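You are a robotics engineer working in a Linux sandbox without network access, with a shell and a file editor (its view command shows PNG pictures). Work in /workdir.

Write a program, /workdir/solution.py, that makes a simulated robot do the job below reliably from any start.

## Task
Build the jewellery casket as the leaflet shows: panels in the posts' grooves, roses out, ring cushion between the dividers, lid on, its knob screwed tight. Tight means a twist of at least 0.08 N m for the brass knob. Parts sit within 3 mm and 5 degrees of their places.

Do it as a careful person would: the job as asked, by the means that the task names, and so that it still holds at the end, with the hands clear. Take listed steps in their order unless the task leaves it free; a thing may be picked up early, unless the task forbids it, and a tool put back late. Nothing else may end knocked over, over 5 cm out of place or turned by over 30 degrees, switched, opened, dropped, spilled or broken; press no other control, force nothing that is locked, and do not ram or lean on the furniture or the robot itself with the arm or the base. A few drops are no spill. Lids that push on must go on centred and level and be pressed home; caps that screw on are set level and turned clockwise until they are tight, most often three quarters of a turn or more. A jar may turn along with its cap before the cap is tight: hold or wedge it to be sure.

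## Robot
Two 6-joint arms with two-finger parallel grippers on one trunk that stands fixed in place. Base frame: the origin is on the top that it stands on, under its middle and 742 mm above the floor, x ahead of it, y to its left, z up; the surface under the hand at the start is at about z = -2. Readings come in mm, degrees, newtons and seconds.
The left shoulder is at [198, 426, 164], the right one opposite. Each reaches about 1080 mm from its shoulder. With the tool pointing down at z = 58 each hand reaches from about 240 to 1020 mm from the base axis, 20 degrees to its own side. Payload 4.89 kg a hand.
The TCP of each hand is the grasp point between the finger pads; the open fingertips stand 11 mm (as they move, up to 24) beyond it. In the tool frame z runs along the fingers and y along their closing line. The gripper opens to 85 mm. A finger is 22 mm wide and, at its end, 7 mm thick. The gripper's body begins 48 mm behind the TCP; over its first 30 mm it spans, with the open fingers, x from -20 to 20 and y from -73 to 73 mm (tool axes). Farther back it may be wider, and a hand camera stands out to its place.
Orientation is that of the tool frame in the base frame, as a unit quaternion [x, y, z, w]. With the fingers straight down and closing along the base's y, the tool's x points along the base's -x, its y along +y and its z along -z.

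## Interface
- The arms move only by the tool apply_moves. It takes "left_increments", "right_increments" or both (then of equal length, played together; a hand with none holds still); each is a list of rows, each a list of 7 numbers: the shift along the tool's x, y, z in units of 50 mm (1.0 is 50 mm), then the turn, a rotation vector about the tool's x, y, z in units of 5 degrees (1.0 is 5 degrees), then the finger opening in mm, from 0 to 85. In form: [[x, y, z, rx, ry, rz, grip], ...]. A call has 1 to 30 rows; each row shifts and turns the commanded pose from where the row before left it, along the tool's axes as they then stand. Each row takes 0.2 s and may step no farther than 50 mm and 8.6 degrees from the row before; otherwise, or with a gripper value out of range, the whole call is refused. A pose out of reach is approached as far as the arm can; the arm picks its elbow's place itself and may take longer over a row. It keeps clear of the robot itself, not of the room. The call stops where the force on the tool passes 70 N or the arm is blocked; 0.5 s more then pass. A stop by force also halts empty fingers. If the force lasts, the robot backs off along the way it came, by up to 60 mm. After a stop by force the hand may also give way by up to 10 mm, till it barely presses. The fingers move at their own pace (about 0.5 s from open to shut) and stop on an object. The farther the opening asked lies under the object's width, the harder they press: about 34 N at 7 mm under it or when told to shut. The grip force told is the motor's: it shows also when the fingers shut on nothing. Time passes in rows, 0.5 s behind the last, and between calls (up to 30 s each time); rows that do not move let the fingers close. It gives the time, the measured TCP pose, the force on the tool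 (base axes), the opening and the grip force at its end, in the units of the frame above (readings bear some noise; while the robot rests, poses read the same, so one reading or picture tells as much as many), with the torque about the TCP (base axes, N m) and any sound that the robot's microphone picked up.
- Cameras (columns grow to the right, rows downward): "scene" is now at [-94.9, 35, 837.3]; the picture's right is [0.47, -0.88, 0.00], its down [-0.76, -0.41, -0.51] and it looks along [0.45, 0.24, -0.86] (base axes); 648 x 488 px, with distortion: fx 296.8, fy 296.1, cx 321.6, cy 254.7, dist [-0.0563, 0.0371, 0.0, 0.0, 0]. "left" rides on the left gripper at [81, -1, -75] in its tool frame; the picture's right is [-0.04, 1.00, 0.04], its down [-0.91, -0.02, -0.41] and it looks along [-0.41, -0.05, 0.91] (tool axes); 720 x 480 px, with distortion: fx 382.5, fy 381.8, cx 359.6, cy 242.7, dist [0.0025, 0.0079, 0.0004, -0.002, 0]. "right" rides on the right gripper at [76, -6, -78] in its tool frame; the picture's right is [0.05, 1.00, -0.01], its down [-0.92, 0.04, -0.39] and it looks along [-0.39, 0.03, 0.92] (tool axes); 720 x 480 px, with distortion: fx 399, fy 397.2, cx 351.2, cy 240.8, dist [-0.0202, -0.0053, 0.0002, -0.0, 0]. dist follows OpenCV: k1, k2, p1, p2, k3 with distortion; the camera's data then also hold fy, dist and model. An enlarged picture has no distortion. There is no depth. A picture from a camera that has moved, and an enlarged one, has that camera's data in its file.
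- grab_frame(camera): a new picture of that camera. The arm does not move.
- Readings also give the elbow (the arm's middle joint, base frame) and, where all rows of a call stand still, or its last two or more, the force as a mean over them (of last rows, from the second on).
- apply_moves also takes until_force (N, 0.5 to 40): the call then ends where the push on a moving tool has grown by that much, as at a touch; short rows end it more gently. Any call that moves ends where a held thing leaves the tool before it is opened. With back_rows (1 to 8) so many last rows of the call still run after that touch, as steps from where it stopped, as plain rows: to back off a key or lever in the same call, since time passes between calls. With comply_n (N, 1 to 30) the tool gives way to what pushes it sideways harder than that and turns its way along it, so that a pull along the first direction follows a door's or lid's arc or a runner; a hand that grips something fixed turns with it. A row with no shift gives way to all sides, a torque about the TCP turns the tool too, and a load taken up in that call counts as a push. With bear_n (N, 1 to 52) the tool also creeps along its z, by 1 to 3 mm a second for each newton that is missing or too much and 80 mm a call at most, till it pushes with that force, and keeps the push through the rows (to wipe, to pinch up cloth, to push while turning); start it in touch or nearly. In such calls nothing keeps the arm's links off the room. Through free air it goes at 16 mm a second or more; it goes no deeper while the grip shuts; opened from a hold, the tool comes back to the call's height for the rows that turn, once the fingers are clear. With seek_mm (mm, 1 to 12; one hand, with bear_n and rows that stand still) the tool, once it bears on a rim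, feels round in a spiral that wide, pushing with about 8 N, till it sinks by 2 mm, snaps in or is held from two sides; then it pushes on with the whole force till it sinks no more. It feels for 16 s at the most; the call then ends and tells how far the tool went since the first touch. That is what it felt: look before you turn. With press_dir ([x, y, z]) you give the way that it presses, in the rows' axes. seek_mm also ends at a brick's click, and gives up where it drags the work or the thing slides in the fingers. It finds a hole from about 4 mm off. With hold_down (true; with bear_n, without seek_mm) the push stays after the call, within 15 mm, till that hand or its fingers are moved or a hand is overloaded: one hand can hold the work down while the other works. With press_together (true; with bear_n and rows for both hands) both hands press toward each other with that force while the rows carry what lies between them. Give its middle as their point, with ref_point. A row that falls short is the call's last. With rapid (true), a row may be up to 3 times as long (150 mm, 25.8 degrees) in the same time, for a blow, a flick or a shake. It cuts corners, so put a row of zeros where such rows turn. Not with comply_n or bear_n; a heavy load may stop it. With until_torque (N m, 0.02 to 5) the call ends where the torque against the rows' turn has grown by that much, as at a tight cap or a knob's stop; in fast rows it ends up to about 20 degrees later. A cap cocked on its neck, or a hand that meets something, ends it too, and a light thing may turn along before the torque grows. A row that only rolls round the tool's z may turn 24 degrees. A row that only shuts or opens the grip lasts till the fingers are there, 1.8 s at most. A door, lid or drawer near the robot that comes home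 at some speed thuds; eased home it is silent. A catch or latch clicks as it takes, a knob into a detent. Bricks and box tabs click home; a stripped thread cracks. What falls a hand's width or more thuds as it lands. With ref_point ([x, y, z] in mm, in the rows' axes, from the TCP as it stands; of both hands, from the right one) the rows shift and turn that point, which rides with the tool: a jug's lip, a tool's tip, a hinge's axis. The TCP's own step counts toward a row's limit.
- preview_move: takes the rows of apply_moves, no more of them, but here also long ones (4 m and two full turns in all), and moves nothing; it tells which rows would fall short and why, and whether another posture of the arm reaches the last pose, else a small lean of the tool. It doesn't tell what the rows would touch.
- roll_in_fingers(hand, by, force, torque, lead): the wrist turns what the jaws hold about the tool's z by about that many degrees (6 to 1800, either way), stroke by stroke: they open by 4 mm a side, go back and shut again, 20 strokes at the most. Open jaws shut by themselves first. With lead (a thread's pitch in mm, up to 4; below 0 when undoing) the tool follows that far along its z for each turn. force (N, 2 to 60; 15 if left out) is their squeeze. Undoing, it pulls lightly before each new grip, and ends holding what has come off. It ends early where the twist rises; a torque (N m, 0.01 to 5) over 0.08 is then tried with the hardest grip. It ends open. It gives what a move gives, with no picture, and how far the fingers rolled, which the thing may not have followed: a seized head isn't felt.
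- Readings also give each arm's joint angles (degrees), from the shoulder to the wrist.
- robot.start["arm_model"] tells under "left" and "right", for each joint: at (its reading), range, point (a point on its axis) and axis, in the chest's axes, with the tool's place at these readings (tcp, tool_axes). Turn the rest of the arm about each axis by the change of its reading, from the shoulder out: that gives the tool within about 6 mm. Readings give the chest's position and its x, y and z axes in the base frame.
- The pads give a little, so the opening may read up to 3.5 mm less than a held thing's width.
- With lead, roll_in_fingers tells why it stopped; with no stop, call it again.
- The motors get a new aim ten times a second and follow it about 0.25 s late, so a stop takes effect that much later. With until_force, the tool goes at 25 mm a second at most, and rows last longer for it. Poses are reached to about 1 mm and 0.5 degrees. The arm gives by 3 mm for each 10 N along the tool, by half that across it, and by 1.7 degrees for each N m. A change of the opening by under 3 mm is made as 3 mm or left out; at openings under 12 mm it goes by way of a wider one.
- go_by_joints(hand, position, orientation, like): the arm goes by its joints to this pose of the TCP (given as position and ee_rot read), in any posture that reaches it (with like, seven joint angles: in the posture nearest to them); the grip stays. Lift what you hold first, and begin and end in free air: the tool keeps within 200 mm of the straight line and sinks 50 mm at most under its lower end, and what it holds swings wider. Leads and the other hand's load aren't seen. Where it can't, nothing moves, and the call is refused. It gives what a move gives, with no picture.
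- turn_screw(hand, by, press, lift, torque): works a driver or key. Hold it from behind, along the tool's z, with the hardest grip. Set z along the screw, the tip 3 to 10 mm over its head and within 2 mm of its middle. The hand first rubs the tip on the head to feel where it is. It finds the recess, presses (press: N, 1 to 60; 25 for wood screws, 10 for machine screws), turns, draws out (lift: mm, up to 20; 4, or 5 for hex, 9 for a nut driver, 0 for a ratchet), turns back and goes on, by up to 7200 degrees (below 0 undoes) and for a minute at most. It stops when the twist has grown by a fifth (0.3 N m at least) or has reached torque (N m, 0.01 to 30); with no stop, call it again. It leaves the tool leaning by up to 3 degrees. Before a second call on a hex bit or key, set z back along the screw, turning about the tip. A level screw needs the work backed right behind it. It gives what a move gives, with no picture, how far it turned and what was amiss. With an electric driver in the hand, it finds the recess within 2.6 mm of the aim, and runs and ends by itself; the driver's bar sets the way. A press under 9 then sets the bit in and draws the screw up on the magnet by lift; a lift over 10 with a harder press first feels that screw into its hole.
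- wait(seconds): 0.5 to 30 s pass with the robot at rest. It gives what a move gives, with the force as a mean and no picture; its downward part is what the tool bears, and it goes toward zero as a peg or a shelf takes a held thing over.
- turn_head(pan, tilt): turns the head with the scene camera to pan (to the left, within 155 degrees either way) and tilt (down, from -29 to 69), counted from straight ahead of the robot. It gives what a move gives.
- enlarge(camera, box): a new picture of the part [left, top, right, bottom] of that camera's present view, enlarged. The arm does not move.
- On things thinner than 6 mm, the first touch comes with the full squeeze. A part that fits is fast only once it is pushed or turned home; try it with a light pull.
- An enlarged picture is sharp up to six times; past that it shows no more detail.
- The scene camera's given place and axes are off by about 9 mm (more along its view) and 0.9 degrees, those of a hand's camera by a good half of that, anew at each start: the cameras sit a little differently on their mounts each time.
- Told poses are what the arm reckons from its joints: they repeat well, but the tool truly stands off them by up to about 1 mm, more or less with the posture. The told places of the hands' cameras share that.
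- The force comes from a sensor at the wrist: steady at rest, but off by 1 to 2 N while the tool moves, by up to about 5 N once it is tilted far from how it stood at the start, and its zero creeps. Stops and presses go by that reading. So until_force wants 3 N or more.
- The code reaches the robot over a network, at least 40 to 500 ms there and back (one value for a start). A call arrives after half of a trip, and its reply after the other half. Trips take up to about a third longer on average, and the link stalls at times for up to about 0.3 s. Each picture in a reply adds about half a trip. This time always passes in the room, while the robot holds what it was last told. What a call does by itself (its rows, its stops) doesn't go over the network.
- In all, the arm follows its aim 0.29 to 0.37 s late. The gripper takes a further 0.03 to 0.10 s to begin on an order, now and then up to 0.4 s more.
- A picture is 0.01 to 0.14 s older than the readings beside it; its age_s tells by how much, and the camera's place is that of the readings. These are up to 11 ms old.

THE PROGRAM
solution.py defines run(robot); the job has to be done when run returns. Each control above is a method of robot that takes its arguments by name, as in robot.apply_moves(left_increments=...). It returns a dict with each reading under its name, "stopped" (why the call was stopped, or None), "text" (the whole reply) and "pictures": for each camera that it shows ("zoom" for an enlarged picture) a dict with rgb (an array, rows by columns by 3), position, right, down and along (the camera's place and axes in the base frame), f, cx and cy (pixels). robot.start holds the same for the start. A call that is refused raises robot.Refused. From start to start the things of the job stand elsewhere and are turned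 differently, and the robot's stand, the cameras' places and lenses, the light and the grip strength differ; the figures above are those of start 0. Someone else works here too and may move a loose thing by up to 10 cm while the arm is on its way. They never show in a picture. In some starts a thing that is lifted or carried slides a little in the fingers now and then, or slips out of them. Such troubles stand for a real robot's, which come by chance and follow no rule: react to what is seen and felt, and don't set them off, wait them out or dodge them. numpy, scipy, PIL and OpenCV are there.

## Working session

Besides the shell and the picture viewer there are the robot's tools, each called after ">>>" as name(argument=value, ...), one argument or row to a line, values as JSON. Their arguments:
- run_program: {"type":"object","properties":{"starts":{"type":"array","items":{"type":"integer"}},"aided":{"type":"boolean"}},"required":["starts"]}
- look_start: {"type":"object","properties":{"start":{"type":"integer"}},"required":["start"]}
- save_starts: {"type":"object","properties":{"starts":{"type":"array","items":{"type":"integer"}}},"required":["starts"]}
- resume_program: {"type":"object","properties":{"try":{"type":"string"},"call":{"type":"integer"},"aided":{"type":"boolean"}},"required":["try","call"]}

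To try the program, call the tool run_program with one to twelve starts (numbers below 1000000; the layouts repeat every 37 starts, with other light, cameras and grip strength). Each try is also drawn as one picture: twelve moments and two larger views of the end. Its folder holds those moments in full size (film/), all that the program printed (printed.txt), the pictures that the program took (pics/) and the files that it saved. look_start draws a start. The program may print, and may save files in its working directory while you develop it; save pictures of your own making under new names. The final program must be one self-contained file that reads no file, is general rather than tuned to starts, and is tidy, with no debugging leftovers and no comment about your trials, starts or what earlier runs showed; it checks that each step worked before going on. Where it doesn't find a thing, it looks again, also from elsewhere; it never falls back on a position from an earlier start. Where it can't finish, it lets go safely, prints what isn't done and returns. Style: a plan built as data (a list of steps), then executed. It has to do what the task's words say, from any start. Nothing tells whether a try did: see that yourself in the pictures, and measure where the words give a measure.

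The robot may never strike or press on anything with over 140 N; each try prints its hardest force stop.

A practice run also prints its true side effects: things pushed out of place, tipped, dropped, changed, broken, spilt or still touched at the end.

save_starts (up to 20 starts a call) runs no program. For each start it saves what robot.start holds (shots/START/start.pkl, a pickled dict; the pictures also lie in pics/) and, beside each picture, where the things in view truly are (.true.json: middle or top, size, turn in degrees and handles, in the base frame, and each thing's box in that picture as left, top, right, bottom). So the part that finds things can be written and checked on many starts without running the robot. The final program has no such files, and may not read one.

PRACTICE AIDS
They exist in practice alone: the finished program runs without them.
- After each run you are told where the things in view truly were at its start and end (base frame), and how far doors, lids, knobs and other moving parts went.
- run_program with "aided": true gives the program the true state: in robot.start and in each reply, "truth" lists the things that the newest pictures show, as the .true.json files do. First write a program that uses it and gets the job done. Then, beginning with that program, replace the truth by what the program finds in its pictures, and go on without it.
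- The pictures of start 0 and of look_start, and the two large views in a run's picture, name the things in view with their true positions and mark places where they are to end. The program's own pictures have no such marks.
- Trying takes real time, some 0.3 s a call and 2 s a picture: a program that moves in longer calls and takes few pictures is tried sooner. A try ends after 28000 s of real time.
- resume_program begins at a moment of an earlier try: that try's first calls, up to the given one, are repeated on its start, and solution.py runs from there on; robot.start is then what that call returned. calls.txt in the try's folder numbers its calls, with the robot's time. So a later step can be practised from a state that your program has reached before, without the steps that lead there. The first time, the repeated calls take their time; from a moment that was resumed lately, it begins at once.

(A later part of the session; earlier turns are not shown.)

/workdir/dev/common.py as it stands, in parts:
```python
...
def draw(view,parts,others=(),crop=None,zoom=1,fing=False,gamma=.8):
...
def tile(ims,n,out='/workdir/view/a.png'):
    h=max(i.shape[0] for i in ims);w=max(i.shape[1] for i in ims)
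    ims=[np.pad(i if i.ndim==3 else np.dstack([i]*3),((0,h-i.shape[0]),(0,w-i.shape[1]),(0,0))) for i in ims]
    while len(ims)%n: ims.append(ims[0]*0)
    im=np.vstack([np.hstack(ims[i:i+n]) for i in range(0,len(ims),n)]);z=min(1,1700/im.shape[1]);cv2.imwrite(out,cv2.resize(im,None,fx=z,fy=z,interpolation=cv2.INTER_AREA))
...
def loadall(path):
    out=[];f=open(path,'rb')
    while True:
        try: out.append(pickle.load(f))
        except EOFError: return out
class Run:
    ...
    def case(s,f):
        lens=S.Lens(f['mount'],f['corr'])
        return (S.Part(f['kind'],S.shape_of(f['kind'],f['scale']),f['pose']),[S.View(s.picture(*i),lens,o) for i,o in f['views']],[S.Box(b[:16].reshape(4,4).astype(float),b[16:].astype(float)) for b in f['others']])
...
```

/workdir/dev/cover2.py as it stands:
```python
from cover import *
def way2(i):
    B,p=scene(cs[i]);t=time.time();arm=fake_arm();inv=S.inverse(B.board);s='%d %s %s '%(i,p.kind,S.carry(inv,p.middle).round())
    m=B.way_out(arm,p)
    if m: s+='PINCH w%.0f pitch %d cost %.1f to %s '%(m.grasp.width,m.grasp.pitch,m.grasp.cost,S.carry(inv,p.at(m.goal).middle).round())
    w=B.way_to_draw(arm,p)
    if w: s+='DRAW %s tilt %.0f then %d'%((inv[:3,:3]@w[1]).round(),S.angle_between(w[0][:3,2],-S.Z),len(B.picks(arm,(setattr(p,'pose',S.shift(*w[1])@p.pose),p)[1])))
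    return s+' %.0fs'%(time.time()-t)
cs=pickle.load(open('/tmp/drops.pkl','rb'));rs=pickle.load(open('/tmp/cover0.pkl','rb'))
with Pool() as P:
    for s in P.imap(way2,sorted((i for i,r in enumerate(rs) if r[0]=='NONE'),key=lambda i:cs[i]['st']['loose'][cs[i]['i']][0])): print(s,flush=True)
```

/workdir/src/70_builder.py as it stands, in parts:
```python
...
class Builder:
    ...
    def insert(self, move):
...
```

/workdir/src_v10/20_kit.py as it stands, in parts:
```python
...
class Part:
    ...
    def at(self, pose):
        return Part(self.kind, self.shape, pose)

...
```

```bash
cd /workdir && grep "blocked\|leant" runs/026_start205/printed.txt | cut -c1-220 | head -3; cat tools/ed.py; cat dev/cover.py; ls -la /tmp/drops.pkl /tmp/cover0.pkl; cd dev && python cover2.py
```

```text
stand up what lies: the arm stopped: stopped in row 4 (left hand): the arm was blocked (arm near the robot's body); the commanded pose is now the measured one
stand up what lies: the arm stopped: stopped in row 3 (left hand): the arm was blocked (arm near the robot's body); the commanded pose is now the measured one
stand up what lies: the arm stopped: stopped in row 4 (left hand): the arm was blocked (arm near the robot's body); the commanded pose is now the measured one
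def sub(path,*pairs):
    p='/workdir/'+path;s=open(p).read()
    for a,b in zip(pairs[::2],pairs[1::2]):
        assert s.count(a)>=1,(path,a);s=s.replace(a,b)
    open(p,'w').write(s)
def block(path,start,end,new):
    """replace from the line containing start up to (not incl.) end"""
    p='/workdir/'+path;s=open(p).read();i=s.index(start);j=s.index(end,i+1) if end else len(s)
    open(p,'w').write(s[:i]+new+s[j:])
from drops import *
import collections
class Done(Exception): pass
def builder(B):
    b=S.Builder.__new__(S.Builder);b.left=b.arm=fake_arm();b.right=fake_arm('right');b.bench=B;b.left.park=lambda:None;b.troubles=1
    def pick(part,grasp): raise Done(sys._getframe(1).f_code.co_name,grasp)
    b.pick=pick;return b
S.checkpoint=lambda *a:None
def way(c):
    B,p=scene(c);t=time.time()
    if not p.fallen: return 'stands',0,0
    try: builder(B).rescue(p);return 'NONE',len(B.picks(fake_arm(),p)),time.time()-t
    except Done as d: return d.args[0],d.args[1].cost,time.time()-t
if __name__=='__main__':
    cv2.setNumThreads(1);cs=pickle.load(open('/tmp/drops.pkl','rb'))
    with Pool() as P: rs=P.map(way,cs,1)
    pickle.dump(rs,open('/tmp/cover.pkl','wb'))
    print(sorted(collections.Counter((scene(c)[1].kind,r[0]) for c,r in zip(cs,rs)).items()))
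    for i,(c,r) in sorted(enumerate(zip(cs,rs)),key=lambda x:x[1][0]['st']['loose'][x[1][0]['i']][0]):
        if r[0]=='NONE':
            B,p=scene(c);l=S.inverse(B.board)@p.pose;print(i,p.kind,S.carry(S.inverse(B.board),p.middle).round(),'up',p.pose[2,:3],'long',l[:3,p.size.argmax()],r[1],'%.0fs'%r[2])
-rw-r--r-- 1 agent agent  10806 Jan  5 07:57 /tmp/cover0.pkl
-rw-r--r-- 1 agent agent 937382 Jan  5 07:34 /tmp/drops.pkl
57 cushion [ 94. -85.  28.] PINCH w38 pitch 15 cost 4.9 to [ 173. -110.   32.] DRAW [10.  0.  0.] tilt 0 then 10 5s
84 cushion [13.  3. 66.] PINCH w28 pitch 0 cost 0.0 to [ 218. -117.   21.] DRAW [-5. -1.  0.] tilt 0 then 119 4s
184 cushion [ 93. -81.  22.] PINCH w44 pitch 15 cost 7.8 to [ 218. -117.   26.] DRAW [ 5. -9. -0.] tilt 0 then 0 8s
49 divider [-109.  -13.   11.] DRAW [ -31. -116.    0.] tilt 30 then 0 8s
152 divider [-196. -133.    9.] PINCH w30 pitch 0 cost 6.4 to [-132. -107.   13.] DRAW [-5. -1.  0.] tilt 30 then 0 7s
246 divider [-108.  -14.   13.] DRAW [ -31. -116.   -0.] tilt 30 then 0 8s
73 knob [102.  -6.  11.] PINCH w24 pitch 15 cost 7.5 to [198. -87.  15.] DRAW [ 74. -74.  -0.] tilt 15 then 140 12s
134 knob [102. -17.  10.] DRAW [ 67. -67.  -0.] tilt 15 then 175 8s
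267 knob [ 40. -77.  12.] DRAW [116. -31.   0.] tilt 0 then 594 11s
20 post [ 22. -78.   8.] PINCH w59 pitch 0 cost 2.7 to [245. -89.  12.] DRAW [  6. -24.  -0.] tilt 0 then 26 12s
23 post [ 49. -77.   8.] PINCH w58 pitch -15 cost 2.8 to [-129. -125.   12.] DRAW [ 25. -25.  -0.] tilt 0 then 38 10s
25 post [  14. -105.    8.] PINCH w60 pitch 0 cost 0.9 to [-137. -110.   13.] DRAW [85.  0.  0.] tilt 0 then 66 8s
26 post [ 10. -85.   9.] PINCH w62 pitch 0 cost 1.4 to [-140. -107.   13.] DRAW [-116.  -31.    0.] tilt 0 then 94 10s
29 post [-21. -80.   9.] PINCH w61 pitch 0 cost 2.8 to [-133.  -93.   13.] DRAW [-92. -25.  -0.] tilt 30 then 136 12s
53 post [-80. -81.   8.] PINCH w59 pitch 0 cost 0.4 to [245. -89.  12.] DRAW [-18. -18.   0.] tilt 0 then 36 8s
56 post [ 59. -73.  21.] PINCH w21 pitch 0 cost 3.9 to [149. -87.  25.] DRAW [ 77. -21.   0.] tilt 0 then 0 8s
62 post [103.  -1.   8.] PINCH w59 pitch 0 cost 5.9 to [-132.  -47.   12.] DRAW [  -0. -120.   -0.] tilt 0 then 52 8s
109 post [  74. -115.    8.] PINCH w17 pitch 0 cost 7.8 to [245. -89.  12.] DRAW [-39.  10.   0.] tilt 15 then 22 8s
116 post [ 52. -83.   9.] PINCH w62 pitch 0 cost 1.9 to [-139.  -86.   13.] DRAW [ 39. -10.   0.] tilt 0 then 0 12s
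189 post [  21. -101.    8.] PINCH w58 pitch 0 cost 4.8 to [-289. -135.   12.] DRAW [65.  0. -0.] tilt 0 then 32 6s
197 post [ 58. -80.   8.] PINCH w59 pitch 0 cost 4.2 to [245. -89.  12.] DRAW [ 18. -18.  -0.] tilt 0 then 44 10s
236 post [ 33. -81.   9.] PINCH w62 pitch 0 cost 1.3 to [-140. -107.   13.] DRAW [ -8. -13.   0.] tilt 0 then 0 11s
255 post [-58. -32.  31.] PINCH w58 pitch 0 cost 0.3 to [-129. -115.   12.] DRAW [ 71. -71.  -0.] tilt 30 then 226 9s
256 post [-101. -123.    8.] PINCH w59 pitch 0 cost 0.1 to [ 129. -107.   12.] DRAW [-28. -28.   0.] tilt 0 then 170 11s
257 post [-31. -79.   8.] PINCH w60 pitch 0 cost 2.1 to [-137.  -80.   12.] DRAW [-87. -23.  -0.] tilt 0 then 117 12s
268 post [ 50. -73.  23.] PINCH w62 pitch 0 cost 4.2 to [-107. -100.   27.] DRAW [ 18. -18.   0.] tilt 0 then 0 13s
37 short panel [-143.   42.    2.] PINCH w47 pitch 0 cost 11.8 to [-137. -120.    6.] DRAW [-0. 15.  0.] tilt 0 then 0 9s
118 short panel [-232.  -88.    8.] DRAW [ 1. -5.  0.] tilt 0 then 0 8s
137 short panel [40. -0. 25.] PINCH w47 pitch 0 cost 8.8 to [-137.    0.    6.]  3s
141 short panel [90. -0. 31.] PINCH w47 pitch 0 cost 7.5 to [-133. -103.   20.] DRAW [ 0. -5. -0.] tilt 0 then 0 6s
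215 short panel [ 18. -84.  37.] DRAW [ 18. -18.  -0.] tilt 0 then 80 6s
237 short panel [-113.  -38.   12.] DRAW [-27. 101.  -0.] tilt 0 then 0 9s
239 short panel [33. -1. 26.] DRAW [-4.  4. -0.] tilt 0 then 0 5s
```

```bash
cd /workdir && grep -v "grooves\|recheck\|standing\|roses\|track\|settle\|feel" runs/037_start241/log.txt | awk -F'[][ ]' '$2>=1500 && $2<=1790' | cut -c1-170 | head -90
```

```text
[1522 2382] ==== STEP 35 survey
[1522 2382] plinth match 0.397
[1522 2382] reseat post 0.78
[1522 2382] reseat post 0.76
[1522 2382] reseat post 0.79
[1522 2382] reseat post 0.80
[1522 2382] reseat long panel 0.69
[1522 2382] reseat long panel 0.80
[1522 2382] reseat short panel 0.89
[1522 2382] reseat short panel 0.87
[1522 2382] reseat divider 0.59
[1522 2382] survey ['lid', 'knob', 'cushion', 'divider']
[1522 2382] ==== STEP 36 divider
[1526 2382] MOVE divider (582.4 285.6 7.7 yaw -18.3 tilt 0.0) pitch 0 cost 1.1 (455.5 254.2 24.3 yaw -48.3 tilt 0.0) True
[1534 2397] measure plinth 0.89 0.87 [ 0.02 -0.34  0.03  0.    0.    0.32] (439.8 240.6 6.9 yaw -138.0 tilt 0.1)
[1534 2397] measure long panel 0.94 0.92 [-0.26  0.13  0.01  0.01 -0.01 -0.32] (472.6 203.6 24.1 yaw -137.8 tilt 0.1)
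[1534 2397] measure long panel 0.94 0.94 [-0.06 -0.06  0.   -0.01  0.   -0.31] (407.6 277.4 24.4 yaw 42.2 tilt 0.1)
[1534 2397] fitting 0.265 0.0 0.0 [ 0.48  0.04  0.05  0.49  0.   -0.   -0.    0.  ]
[1542 2407] measure divider 0.87 0.83 [-0.21  0.24  0.19  0.   -0.03 -0.13] (582.3 285.9 7.3 yaw -18.5 tilt 0.0)
[1542 2407] measure divider 0.88 0.88 [ 0.2  -0.16  0.02 -0.05 -0.01  0.05] (582.4 285.7 7.3 yaw -18.4 tilt 0.1)
[1548 2420] gripped 3.6 [-0.3  0.8 -0.9]
[1557 2445] gauge 0.349
[1560 2447] measure divider 0.85 0.85 [ 0.1  -0.45 -0.   -0.    0.   -0.  ] (452.1 251.9 42.5 yaw -48.0 tilt 0.5)
[1560 2447] hold [-0.03 -0.45  0.51  0.   -0.02  0.  ]
[1564 2456] PECK [0. 0. 0.] False [ 0.1   0.14 -3.82]
[1565 2459] home? left 0.23 3.6
[1566 2460] opened 12.8 [-0.4  0.6 -1.1]
[1575 2469] measure divider 0.92 0.88 [ 0.79  0.17  0.11  0.13 -0.22  0.48] (456.0 253.8 24.4 yaw -47.5 tilt 0.3)
[1575 2469] INSPECT divider [ 0.99  0.27  0.    0.14 -0.23  0.67]
[1575 2469] ==== STEP 37 cushion
[1578 2469] MOVE cushion (238.5 220.7 6.7 yaw 131.7 tilt 2.7) pitch 0 cost 1.5 (439.7 240.6 30.4 yaw 41.8 tilt 0.1) True
[1584 2476] measure divider 0.88 0.84 [-0.04  0.    0.    0.01  0.   -0.03] (456.0 253.9 24.4 yaw -47.5 tilt 0.3)
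[1584 2476] measure divider 0.41 0.41 [ 0.08 -0.36 -0.    0.   -0.   -1.18] (426.1 227.3 24.4 yaw 131.0 tilt 0.1)
[1584 2476] measure long panel 0.94 0.94 [ 0.11  0.24  0.   -0.01  0.    0.17] (407.5 277.7 24.5 yaw 42.1 tilt 0.1)
[1584 2476] measure long panel 0.90 0.90 [ 0.   -0.11 -0.04 -0.01 -0.01  0.14] (472.4 203.5 24.1 yaw -137.9 tilt 0.1)
[1584 2476] fitting 0.951 -0.151 -0.028 [-0.32  2.34  1.08  0.7   0.2   0.   -0.49 -0.31]
[1592 2485] measure cushion 0.78 0.77 [-0.52  0.32  1.22  2.83  3.18  0.04] (238.6 220.1 7.9 yaw 131.6 tilt 2.4)
[1592 2485] measure cushion 0.79 0.79 [ 0.15  0.06 -0.07  0.04 -0.26  0.02] (238.5 220.1 7.9 yaw 131.7 tilt 2.2)
[1596 2494] gripped 34.8 [-0.2  1.  -0.2]
[1601 2504] measure cushion 0.79 0.79 [-0.3  -0.15 -0.22  0.12 -0.27 -0.28] (440.6 240.1 89.7 yaw 41.6 tilt 0.6)
[1601 2504] hold [-0.4  -0.5   1.14 -0.27 -0.14  0.28]
[1606 2516] PECK [0. 0. 0.] True [ 0.37 -0.06 -0.15]
[1609 2523] PECK [-0.5  0.3  0.3] True [-0.37  0.61 -0.15]
[1612 2529] PECK [-0.8 -0.7 -0.7] True [-0.76 -1.33 -0.16]
[1615 2535] PECK [ 1.5 -0.5 -0.5] True [ 1.82 -1.03 -0.65]
[1619 2543] PECK [-1.2  1.1  1.1] True [-0.96  1.24 -0.35]
[1622 2549] PECK [1.4 1.4 1.4] True [ 1.73  1.37 -0.55]
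[1626 2557] PECK [-1.9 -0.3 -0.3] True [-1.58 -0.35 -0.36]
[1629 2563] PECK [ 0.8 -1.6 -1.6] True [ 0.82 -1.66 -0.56]
[1632 2569] PECK [0.8 1.6 1.6] True [ 1.13  1.69 -0.55]
[1635 2575] PECK [-1.9  1.6  1.6] True [-1.8   1.54 -0.15]
[1638 2582] PECK [-1.9 -1.6 -1.6] True [-1.66 -1.59 -0.46]
[1641 2588] PECK [ 1.4 -1.3 -1.3] True [ 1.47 -1.84 -0.76]
[1644 2595] PECK [0.5 1.4 1.4] True [ 0.38  0.53 -0.45]
[1647 2601] PECK [-2.  -1.2 -1.2] True [-1.88 -0.9  -0.26]
[1648 2602] TROUBLE the cushion does not find its seat 
[1649 2604] gripped 34.8 [-0.4  0.9 -1.5]
[1658 2626] opened 44.0 [-0.4  1.1 -0.9]
[1661 2630] ==== PLAN 3 find the parts
[1706 2675] ==== STEP 38 survey
[1706 2675] plinth match 0.317
[1706 2675] reseat post 0.75
[1706 2675] reseat post 0.76
[1706 2675] reseat post 0.78
[1706 2675] reseat post 0.74
[1706 2675] reseat long panel 0.84
[1706 2675] reseat long panel 0.83
[1706 2675] reseat short panel 0.82
[1706 2675] reseat short panel 0.89
[1706 2675] reseat divider 0.86
[1706 2675] reseat divider 0.57
[1706 2675] survey ['lid', 'knob', 'cushion']
[1706 2675] ==== STEP 39 cushion
[1709 2675] MOVE cushion (237.9 221.2 6.8 yaw 132.1 tilt 2.6) pitch 0 cost 1.7 (439.9 240.2 30.3 yaw 41.7 tilt 0.1) True
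[1715 2686] measure divider 0.86 0.83 [-0.43  0.03  0.    0.   -0.    0.01] (456.0 253.8 24.3 yaw -47.6 tilt 0.3)
[1715 2686] measure divider 0.44 0.42 [-0.23  0.34 -0.   -0.   -0.    0.96] (426.2 226.6 24.2 yaw 131.9 tilt 0.2)
[1715 2686] measure long panel 0.93 0.93 [-0.01  0.1   0.    0.01  0.    0.07] (407.7 277.5 24.4 yaw 42.1 tilt 0.1)
[1715 2686] measure long panel 0.95 0.94 [-0.44 -0.3  -0.    0.    0.01  0.11] (472.6 203.6 24.0 yaw -137.9 tilt 0.1)
[1715 2686] fitting 0.791 0.051 0.406 [-0.31  1.25  1.5   0.72  0.32  0.08 -0.22  0.03]
[1723 2695] measure cushion 0.80 0.75 [-0.73 -0.09  0.96  1.4   3.14  0.  ] (238.5 220.7 7.7 yaw 132.1 tilt 0.9)
[1723 2695] measure cushion 0.87 0.87 [ 0.12 -0.09 -0.15  0.05 -0.08  0.03] (238.5 220.8 7.6 yaw 132.1 tilt 0.9)
[1727 2704] gripped 34.8 [-0.8  1.  -0.5]
[1732 2715] measure cushion 0.85 0.85 [-0.39 -0.63 -0.31 -0.02 -0.11 -0.23] (440.4 239.6 89.2 yaw 42.0 tilt 0.6)
[1732 2715] hold [-0.2  -0.47 -0.19 -0.12 -0.19  0.23]
[1736 2725] PECK [0. 0. 0.] True [ 0.03  0.08 -0.6 ]
[1739 2731] PECK [-0.4 -0.4 -0.4] True [ 0.05  0.26 -0.4 ]
[1742 2737] PECK [-0.8 -0.6 -0.6] True [-0.59 -0.51 -0.6 ]
[1745 2743] PECK [ 1.7 -0.3 -0.3] True [ 2.   -0.76 -1.  ]
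[1749 2751] PECK [-1.3  0.9  0.9] True [-0.89  1.37 -0.6 ]
[1753 2759] PECK [1.4 1.3 1.3] True [ 1.37  1.23 -0.7 ]
```

```bash
cd /workdir && python - <<'EOF'
import sys;sys.path.insert(0,'dev')
from common import *
ims=[]
for name,lo,hi in (('037_start241',1550,1650),('037_start242',1090,1170),('037_start255',2255,2337)):
    R=Run(name)
    fs=[f for f in R.fits if lo<=f['n']<=hi and 'check_hold' in f['tag'] and f['kind']=='cushion']
    gs=[f for f in R.fits if lo<=f['n']<=hi and 'sight_seat' in f['tag'] and f['kind']=='divider']
    print(name,len(fs),len(gs))
    p,v,o=R.case(gs[0]);ps=[p.at(g['out']) for g in gs[:2]];ims.append(draw(v[0],ps,[]))
    p,v,o=R.case(fs[0]);ims.append(draw(v[0],[p.at(fs[0]['out'])],o))
    f=[f for f in R.fits if lo<=f['n']<=hi and 'pick' in f['tag'] and f['kind']=='cushion'][-2]
    p,v,o=R.case(f);ims.append(draw(v[0],[p.at(f['out'])],o))
tile(ims,3)
EOF
```

```text
037_start241 1 2
037_start242 1 2
037_start255 1 2
```

View /workdir/view/a.png

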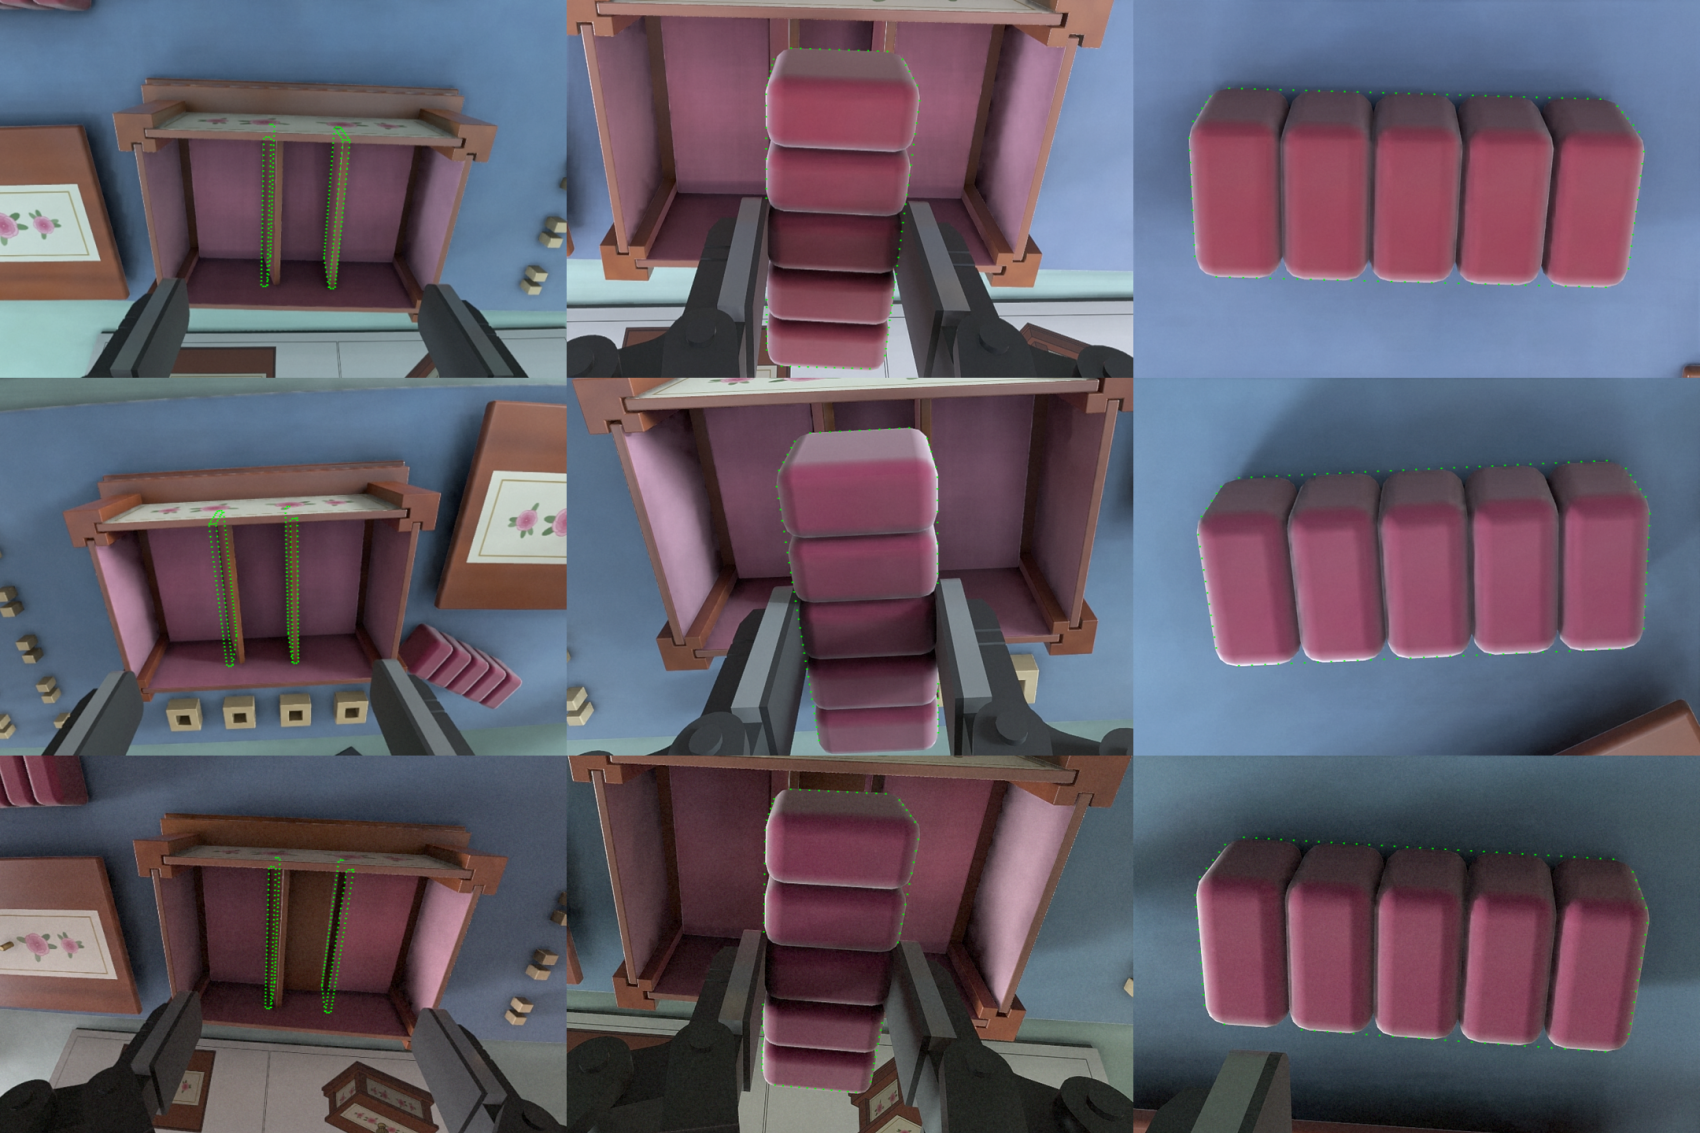

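```bash
cd /workdir && md5sum solution.py && python - <<'EOF'
import sys;sys.path.insert(0,'dev')
from common import *
import collections,re
D=collections.defaultdict(list)
for d in sorted(glob.glob('/workdir/runs/0[23]*/fits.pkl')):
    name=d.split('/')[-2]
    if int(name[:3])<26: continue
    for f in loadall(d):
        if 'sight_seat' in f['tag'] or 'check_seats' in f['tag']:
            D[f['tag'],f['kind']].append((round(float(f['score']),2),name[:3]+'/'+name[9:],f['n']))
for k,v in sorted(D.items()):
    v.sort();s=np.array([x[0] for x in v]);bad=('037/234','037/237','037/241','037/242','037/254','037/255')
    g=[x for x in v if x[1] not in bad]
    print(k,len(v),np.percentile([x[0] for x in g] or [0],[0,1,5,50]),g[:7])
    if k[1]=='divider': print('   stress:',[x for x in v if x[1] in bad][:40])
EOF
```

```text
82027cbb061d66d52a9eea6bfc6aa876  solution.py
('sight_seat.measure', 'divider') 152 [0.62 0.65 0.69 0.83] [(0.62, '026/201', 611), (0.65, '030/228', 797), (0.66, '032/234', 621), (0.68, '032/236', 640), (0.68, '037/252', 1195), (0.69, '028/231', 624), (0.7, '032/235', 926)]
   stress: [(0.32, '037/234', 1527), (0.34, '037/234', 1527), (0.37, '037/241', 1282), (0.37, '037/254', 2860), (0.39, '037/241', 1980), (0.39, '037/254', 3248), (0.4, '037/241', 1848), (0.41, '037/241', 1584), (0.41, '037/254', 3124), (0.42, '037/237', 1442), (0.42, '037/254', 2991), (0.44, '037/241', 1715), (0.45, '037/242', 1378), (0.47, '037/241', 1282), (0.47, '037/241', 2114), (0.47, '037/241', 2246), (0.47, '037/242', 1237), (0.47, '037/255', 2270), (0.49, '037/242', 1101), (0.5, '037/255', 2405), (0.63, '037/255', 2405), (0.67, '037/255', 2270), (0.72, '037/234', 1123), (0.77, '037/254', 2860), (0.77, '037/254', 2991), (0.77, '037/255', 994), (0.78, '037/255', 994), (0.79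, '037/242', 1237), (0.81, '037/237', 1038), (0.81, '037/242', 889), (0.81, '037/254', 1076), (0.82, '037/241', 2114), (0.83, '037/254', 3124), (0.83, '037/254', 3248), (0.84, '037/241', 1034), (0.84, '037/241', 1980), (0.84, '037/242', 1755), (0.85, '037/241', 1848), (0.86, '037/234', 1123), (0.86, '037/241', 1034)]
('sight_seat.measure', 'lid') 59 [0.76 0.76 0.78 0.9 ] [(0.76, '028/224', 703), (0.76, '031/228', 1539), (0.77, '026/206', 726), (0.78, '026/205', 961), (0.78, '028/225', 874), (0.8, '029/209', 1162), (0.8, '037/240', 1409)]
('sight_seat.measure', 'long panel') 522 [0.53 0.54 0.7  0.89] [(0.53, '029/228', 1522), (0.54, '029/228', 1109), (0.54, '029/228', 1227), (0.54, '029/228', 1286), (0.54, '029/228', 1345), (0.54, '029/228', 1404), (0.54, '029/228', 1463)]
('sight_seat.measure', 'plinth') 406 [0.57 0.63 0.7  0.83] [(0.57, '032/243', 660), (0.6, '032/234', 571), (0.61, '026/206', 577), (0.62, '032/232', 677), (0.63, '032/238', 840), (0.64, '026/197', 557), (0.64, '028/225', 571)]
('sight_seat.measure', 'post') 553 [0.59 0.79 0.83 0.93] [(0.59, '029/228', 447), (0.71, '029/228', 1058), (0.74, '030/228', 465), (0.75, '026/203', 479), (0.75, '029/228', 447), (0.79, '029/228', 610), (0.79, '031/228', 1005)]
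('sight_seat.measure', 'short panel') 106 [0.61 0.64 0.73 0.86] [(0.61, '031/228', 1497), (0.64, '026/204', 685), (0.66, '029/209', 1117), (0.68, '032/239', 771), (0.7, '032/243', 770), (0.73, '032/240', 677), (0.74, '028/221', 825)]
('update.check_seats', 'cushion') 3 [0.68 0.68 0.68 0.68] [(0.68, '032/232', 839), (0.68, '032/236', 759), (0.72, '031/230', 1606)]
('update.check_seats', 'divider') 80 [0.32 0.36 0.5  0.81] [(0.32, '028/205', 888), (0.49, '028/205', 1513), (0.53, '028/205', 1231), (0.56, '028/205', 1466), (0.58, '028/205', 1372), (0.59, '028/205', 1278), (0.61, '028/205', 1325)]
   stress: [(0.26, '037/234', 1778), (0.35, '037/237', 1566), (0.37, '037/254', 2621), (0.48, '037/255', 2532), (0.49, '037/237', 1262), (0.5, '037/242', 1502), (0.51, '037/241', 1407), (0.53, '037/237', 1262), (0.53, '037/241', 1273), (0.53, '037/254', 3336), (0.54, '037/242', 1227), (0.54, '037/255', 2395), (0.55, '037/242', 1368), (0.55, '037/254', 2981), (0.55, '037/254', 3238), (0.55, '037/255', 2260), (0.56, '037/234', 1471), (0.56, '037/241', 2105), (0.57, '037/241', 1273), (0.57, '037/241', 1706), (0.57, '037/254', 2791), (0.58, '037/234', 1518), (0.58, '037/241', 1971), (0.58, '037/241', 2237), (0.59, '037/241', 1522), (0.6, '037/234', 1471), (0.61, '037/241', 1839), (0.62, '037/234', 1518), (0.62, '037/242', 1091), (0.63, '037/237', 1377), (0.63, '037/241', 1407), (0.63, '037/254', 2621), (0.63, '037/255', 2260), (0.65, '037/254', 3114), (0.65, '037/255', 2395), (0.66, '037/255', 2532), (0.74, '037/254', 3114), (0.78, '037/242', 1502), (0.82, '037/242', 1368), (0.82, '037/242', 1696)]
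('update.check_seats', 'lid') 18 [0.79 0.8  0.83 0.87] [(0.79, '029/209', 1435), (0.84, '026/205', 1283), (0.85, '026/205', 1155), (0.85, '026/205', 1663), (0.85, '032/243', 881), (0.86, '026/205', 1791), (0.86, '032/232', 1362)]
('update.check_seats', 'long panel') 137 [0.68 0.72 0.75 0.82] [(0.68, '029/212', 1349), (0.74, '029/228', 1392), (0.74, '029/228', 1392), (0.75, '026/202', 459), (0.75, '029/209', 826), (0.75, '029/228', 1215), (0.75, '031/228', 854)]
('update.check_seats', 'post') 441 [0.62 0.62 0.65 0.75] [(0.62, '029/209', 255), (0.62, '029/228', 804), (0.62, '029/228', 1022), (0.62, '029/228', 1156), (0.62, '037/240', 1258), (0.63, '029/228', 1333), (0.63, '029/228', 1392)]
('update.check_seats', 'short panel') 130 [0.61 0.62 0.64 0.83] [(0.61, '028/205', 1513), (0.62, '029/228', 1274), (0.64, '029/228', 1215), (0.64, '029/228', 1451), (0.68, '029/228', 1156), (0.68, '029/228', 1333), (0.68, '029/228', 1392)]
```

```bash
cd /workdir && grep -H "reseat divider" runs/0{26,28,29,30,31,32,36,37}_*/log.txt | sed 's/runs.//; s/.log.txt:\[/ /; s/ [0-9]*\] reseat divider//' | awk '{a[$1]=a[$1]" "$3} END {for(k in a) print k,a[k]}' | sort; python - <<'EOF'
import sys;sys.path.insert(0,'dev')
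from common import *
import collections,re
D=collections.defaultdict(list)
for d in sorted(glob.glob('/workdir/runs/0[23]*/fits.pkl')):
    name=d.split('/')[-2]
    if int(name[:3])<26: continue
    for f in loadall(d):
        if 'look_over.measure' in f['tag']:
            D[f['tag'],f['kind']].append((round(float(f['worst']),2),round(float(f['score']),2),name[:3]+'/'+name[9:],f['n']))
for k,v in sorted(D.items()):
    v.sort();print(k,len(v),v[:7])
EOF
```

```text
026_start205  0.87
026_start208  0.82
028_start205  0.68 0.32 0.86 0.87 0.85 0.53 0.59 0.61 0.58 0.64 0.56 0.49
031_start230  0.90 0.88 0.86
032_start232  0.89 0.80
032_start236  0.80 0.81
037_start234  0.60 0.56 0.62 0.58 0.85 0.26
037_start237  0.53 0.49 0.63 0.35 0.83
037_start240  0.86
037_start241  0.57 0.53 0.51 0.63 0.59 0.86 0.57 0.88 0.61 0.85 0.58 0.85 0.56 0.85 0.58
037_start242  0.62 0.84 0.54 0.84 0.55 0.82 0.50 0.78 0.87 0.82
037_start245  0.85 0.85
037_start254  0.37 0.63 0.57 0.83 0.55 0.74 0.65 0.83 0.55 0.83 0.53
037_start255  0.84 0.89 0.88 0.55 0.63 0.54 0.65 0.48 0.66
('look_over.measure', 'cushion') 52 [(0.47, 0.59, '037/255', 1084), (0.71, 0.76, '026/205', 906), (0.77, 0.79, '030/228', 835), (0.77, 0.83, '037/255', 1070), (0.78, 0.78, '037/240', 1355), (0.79, 0.82, '026/204', 671), (0.8, 0.8, '037/242', 1795)]
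('look_over.measure', 'divider') 117 [(0.72, 0.81, '032/235', 917), (0.81, 0.86, '026/206', 566), (0.81, 0.86, '029/209', 1055), (0.81, 0.88, '029/209', 1001), (0.81, 0.88, '037/252', 1185), (0.81, 0.9, '037/234', 1113), (0.82, 0.87, '026/208', 766)]
('look_over.measure', 'knob') 98 [(0.49, 0.65, '031/205', 1333), (0.61, 0.68, '026/199', 794), (0.62, 0.65, '026/202', 851), (0.65, 0.7, '028/227', 836), (0.69, 0.73, '028/227', 806), (0.69, 0.73, '032/233', 836), (0.69, 0.73, '032/234', 751)]
('look_over.measure', 'lid') 50 [(0.75, 0.81, '032/240', 710), (0.77, 0.81, '026/203', 707), (0.77, 0.81, '026/204', 714), (0.77, 0.83, '026/206', 711), (0.78, 0.86, '032/232', 883), (0.79, 0.83, '037/240', 1397), (0.8, 0.87, '029/209', 1148)]
('look_over.measure', 'long panel') 145 [(0.52, 0.76, '037/254', 726), (0.53, 0.74, '029/228', 814), (0.55, 0.75, '037/254', 672), (0.65, 0.77, '026/203', 409), (0.71, 0.82, '031/228', 944), (0.78, 0.87, '032/234', 357), (0.81, 0.89, '032/238', 627)]
('look_over.measure', 'post') 268 [(0.43, 0.59, '029/228', 154), (0.59, 0.66, '031/228', 351), (0.63, 0.77, '029/228', 225), (0.64, 0.8, '029/228', 272), (0.65, 0.79, '029/228', 211), (0.66, 0.78, '032/243', 157), (0.67, 0.8, '030/212', 159)]
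('look_over.measure', 'short panel') 143 [(0.65, 0.81, '029/228', 1046), (0.69, 0.69, '032/239', 559), (0.73, 0.84, '029/197', 823), (0.76, 0.84, '029/228', 1032), (0.77, 0.82, '026/204', 467), (0.77, 0.84, '032/235', 818), (0.78, 0.85, '029/209', 779)]
```

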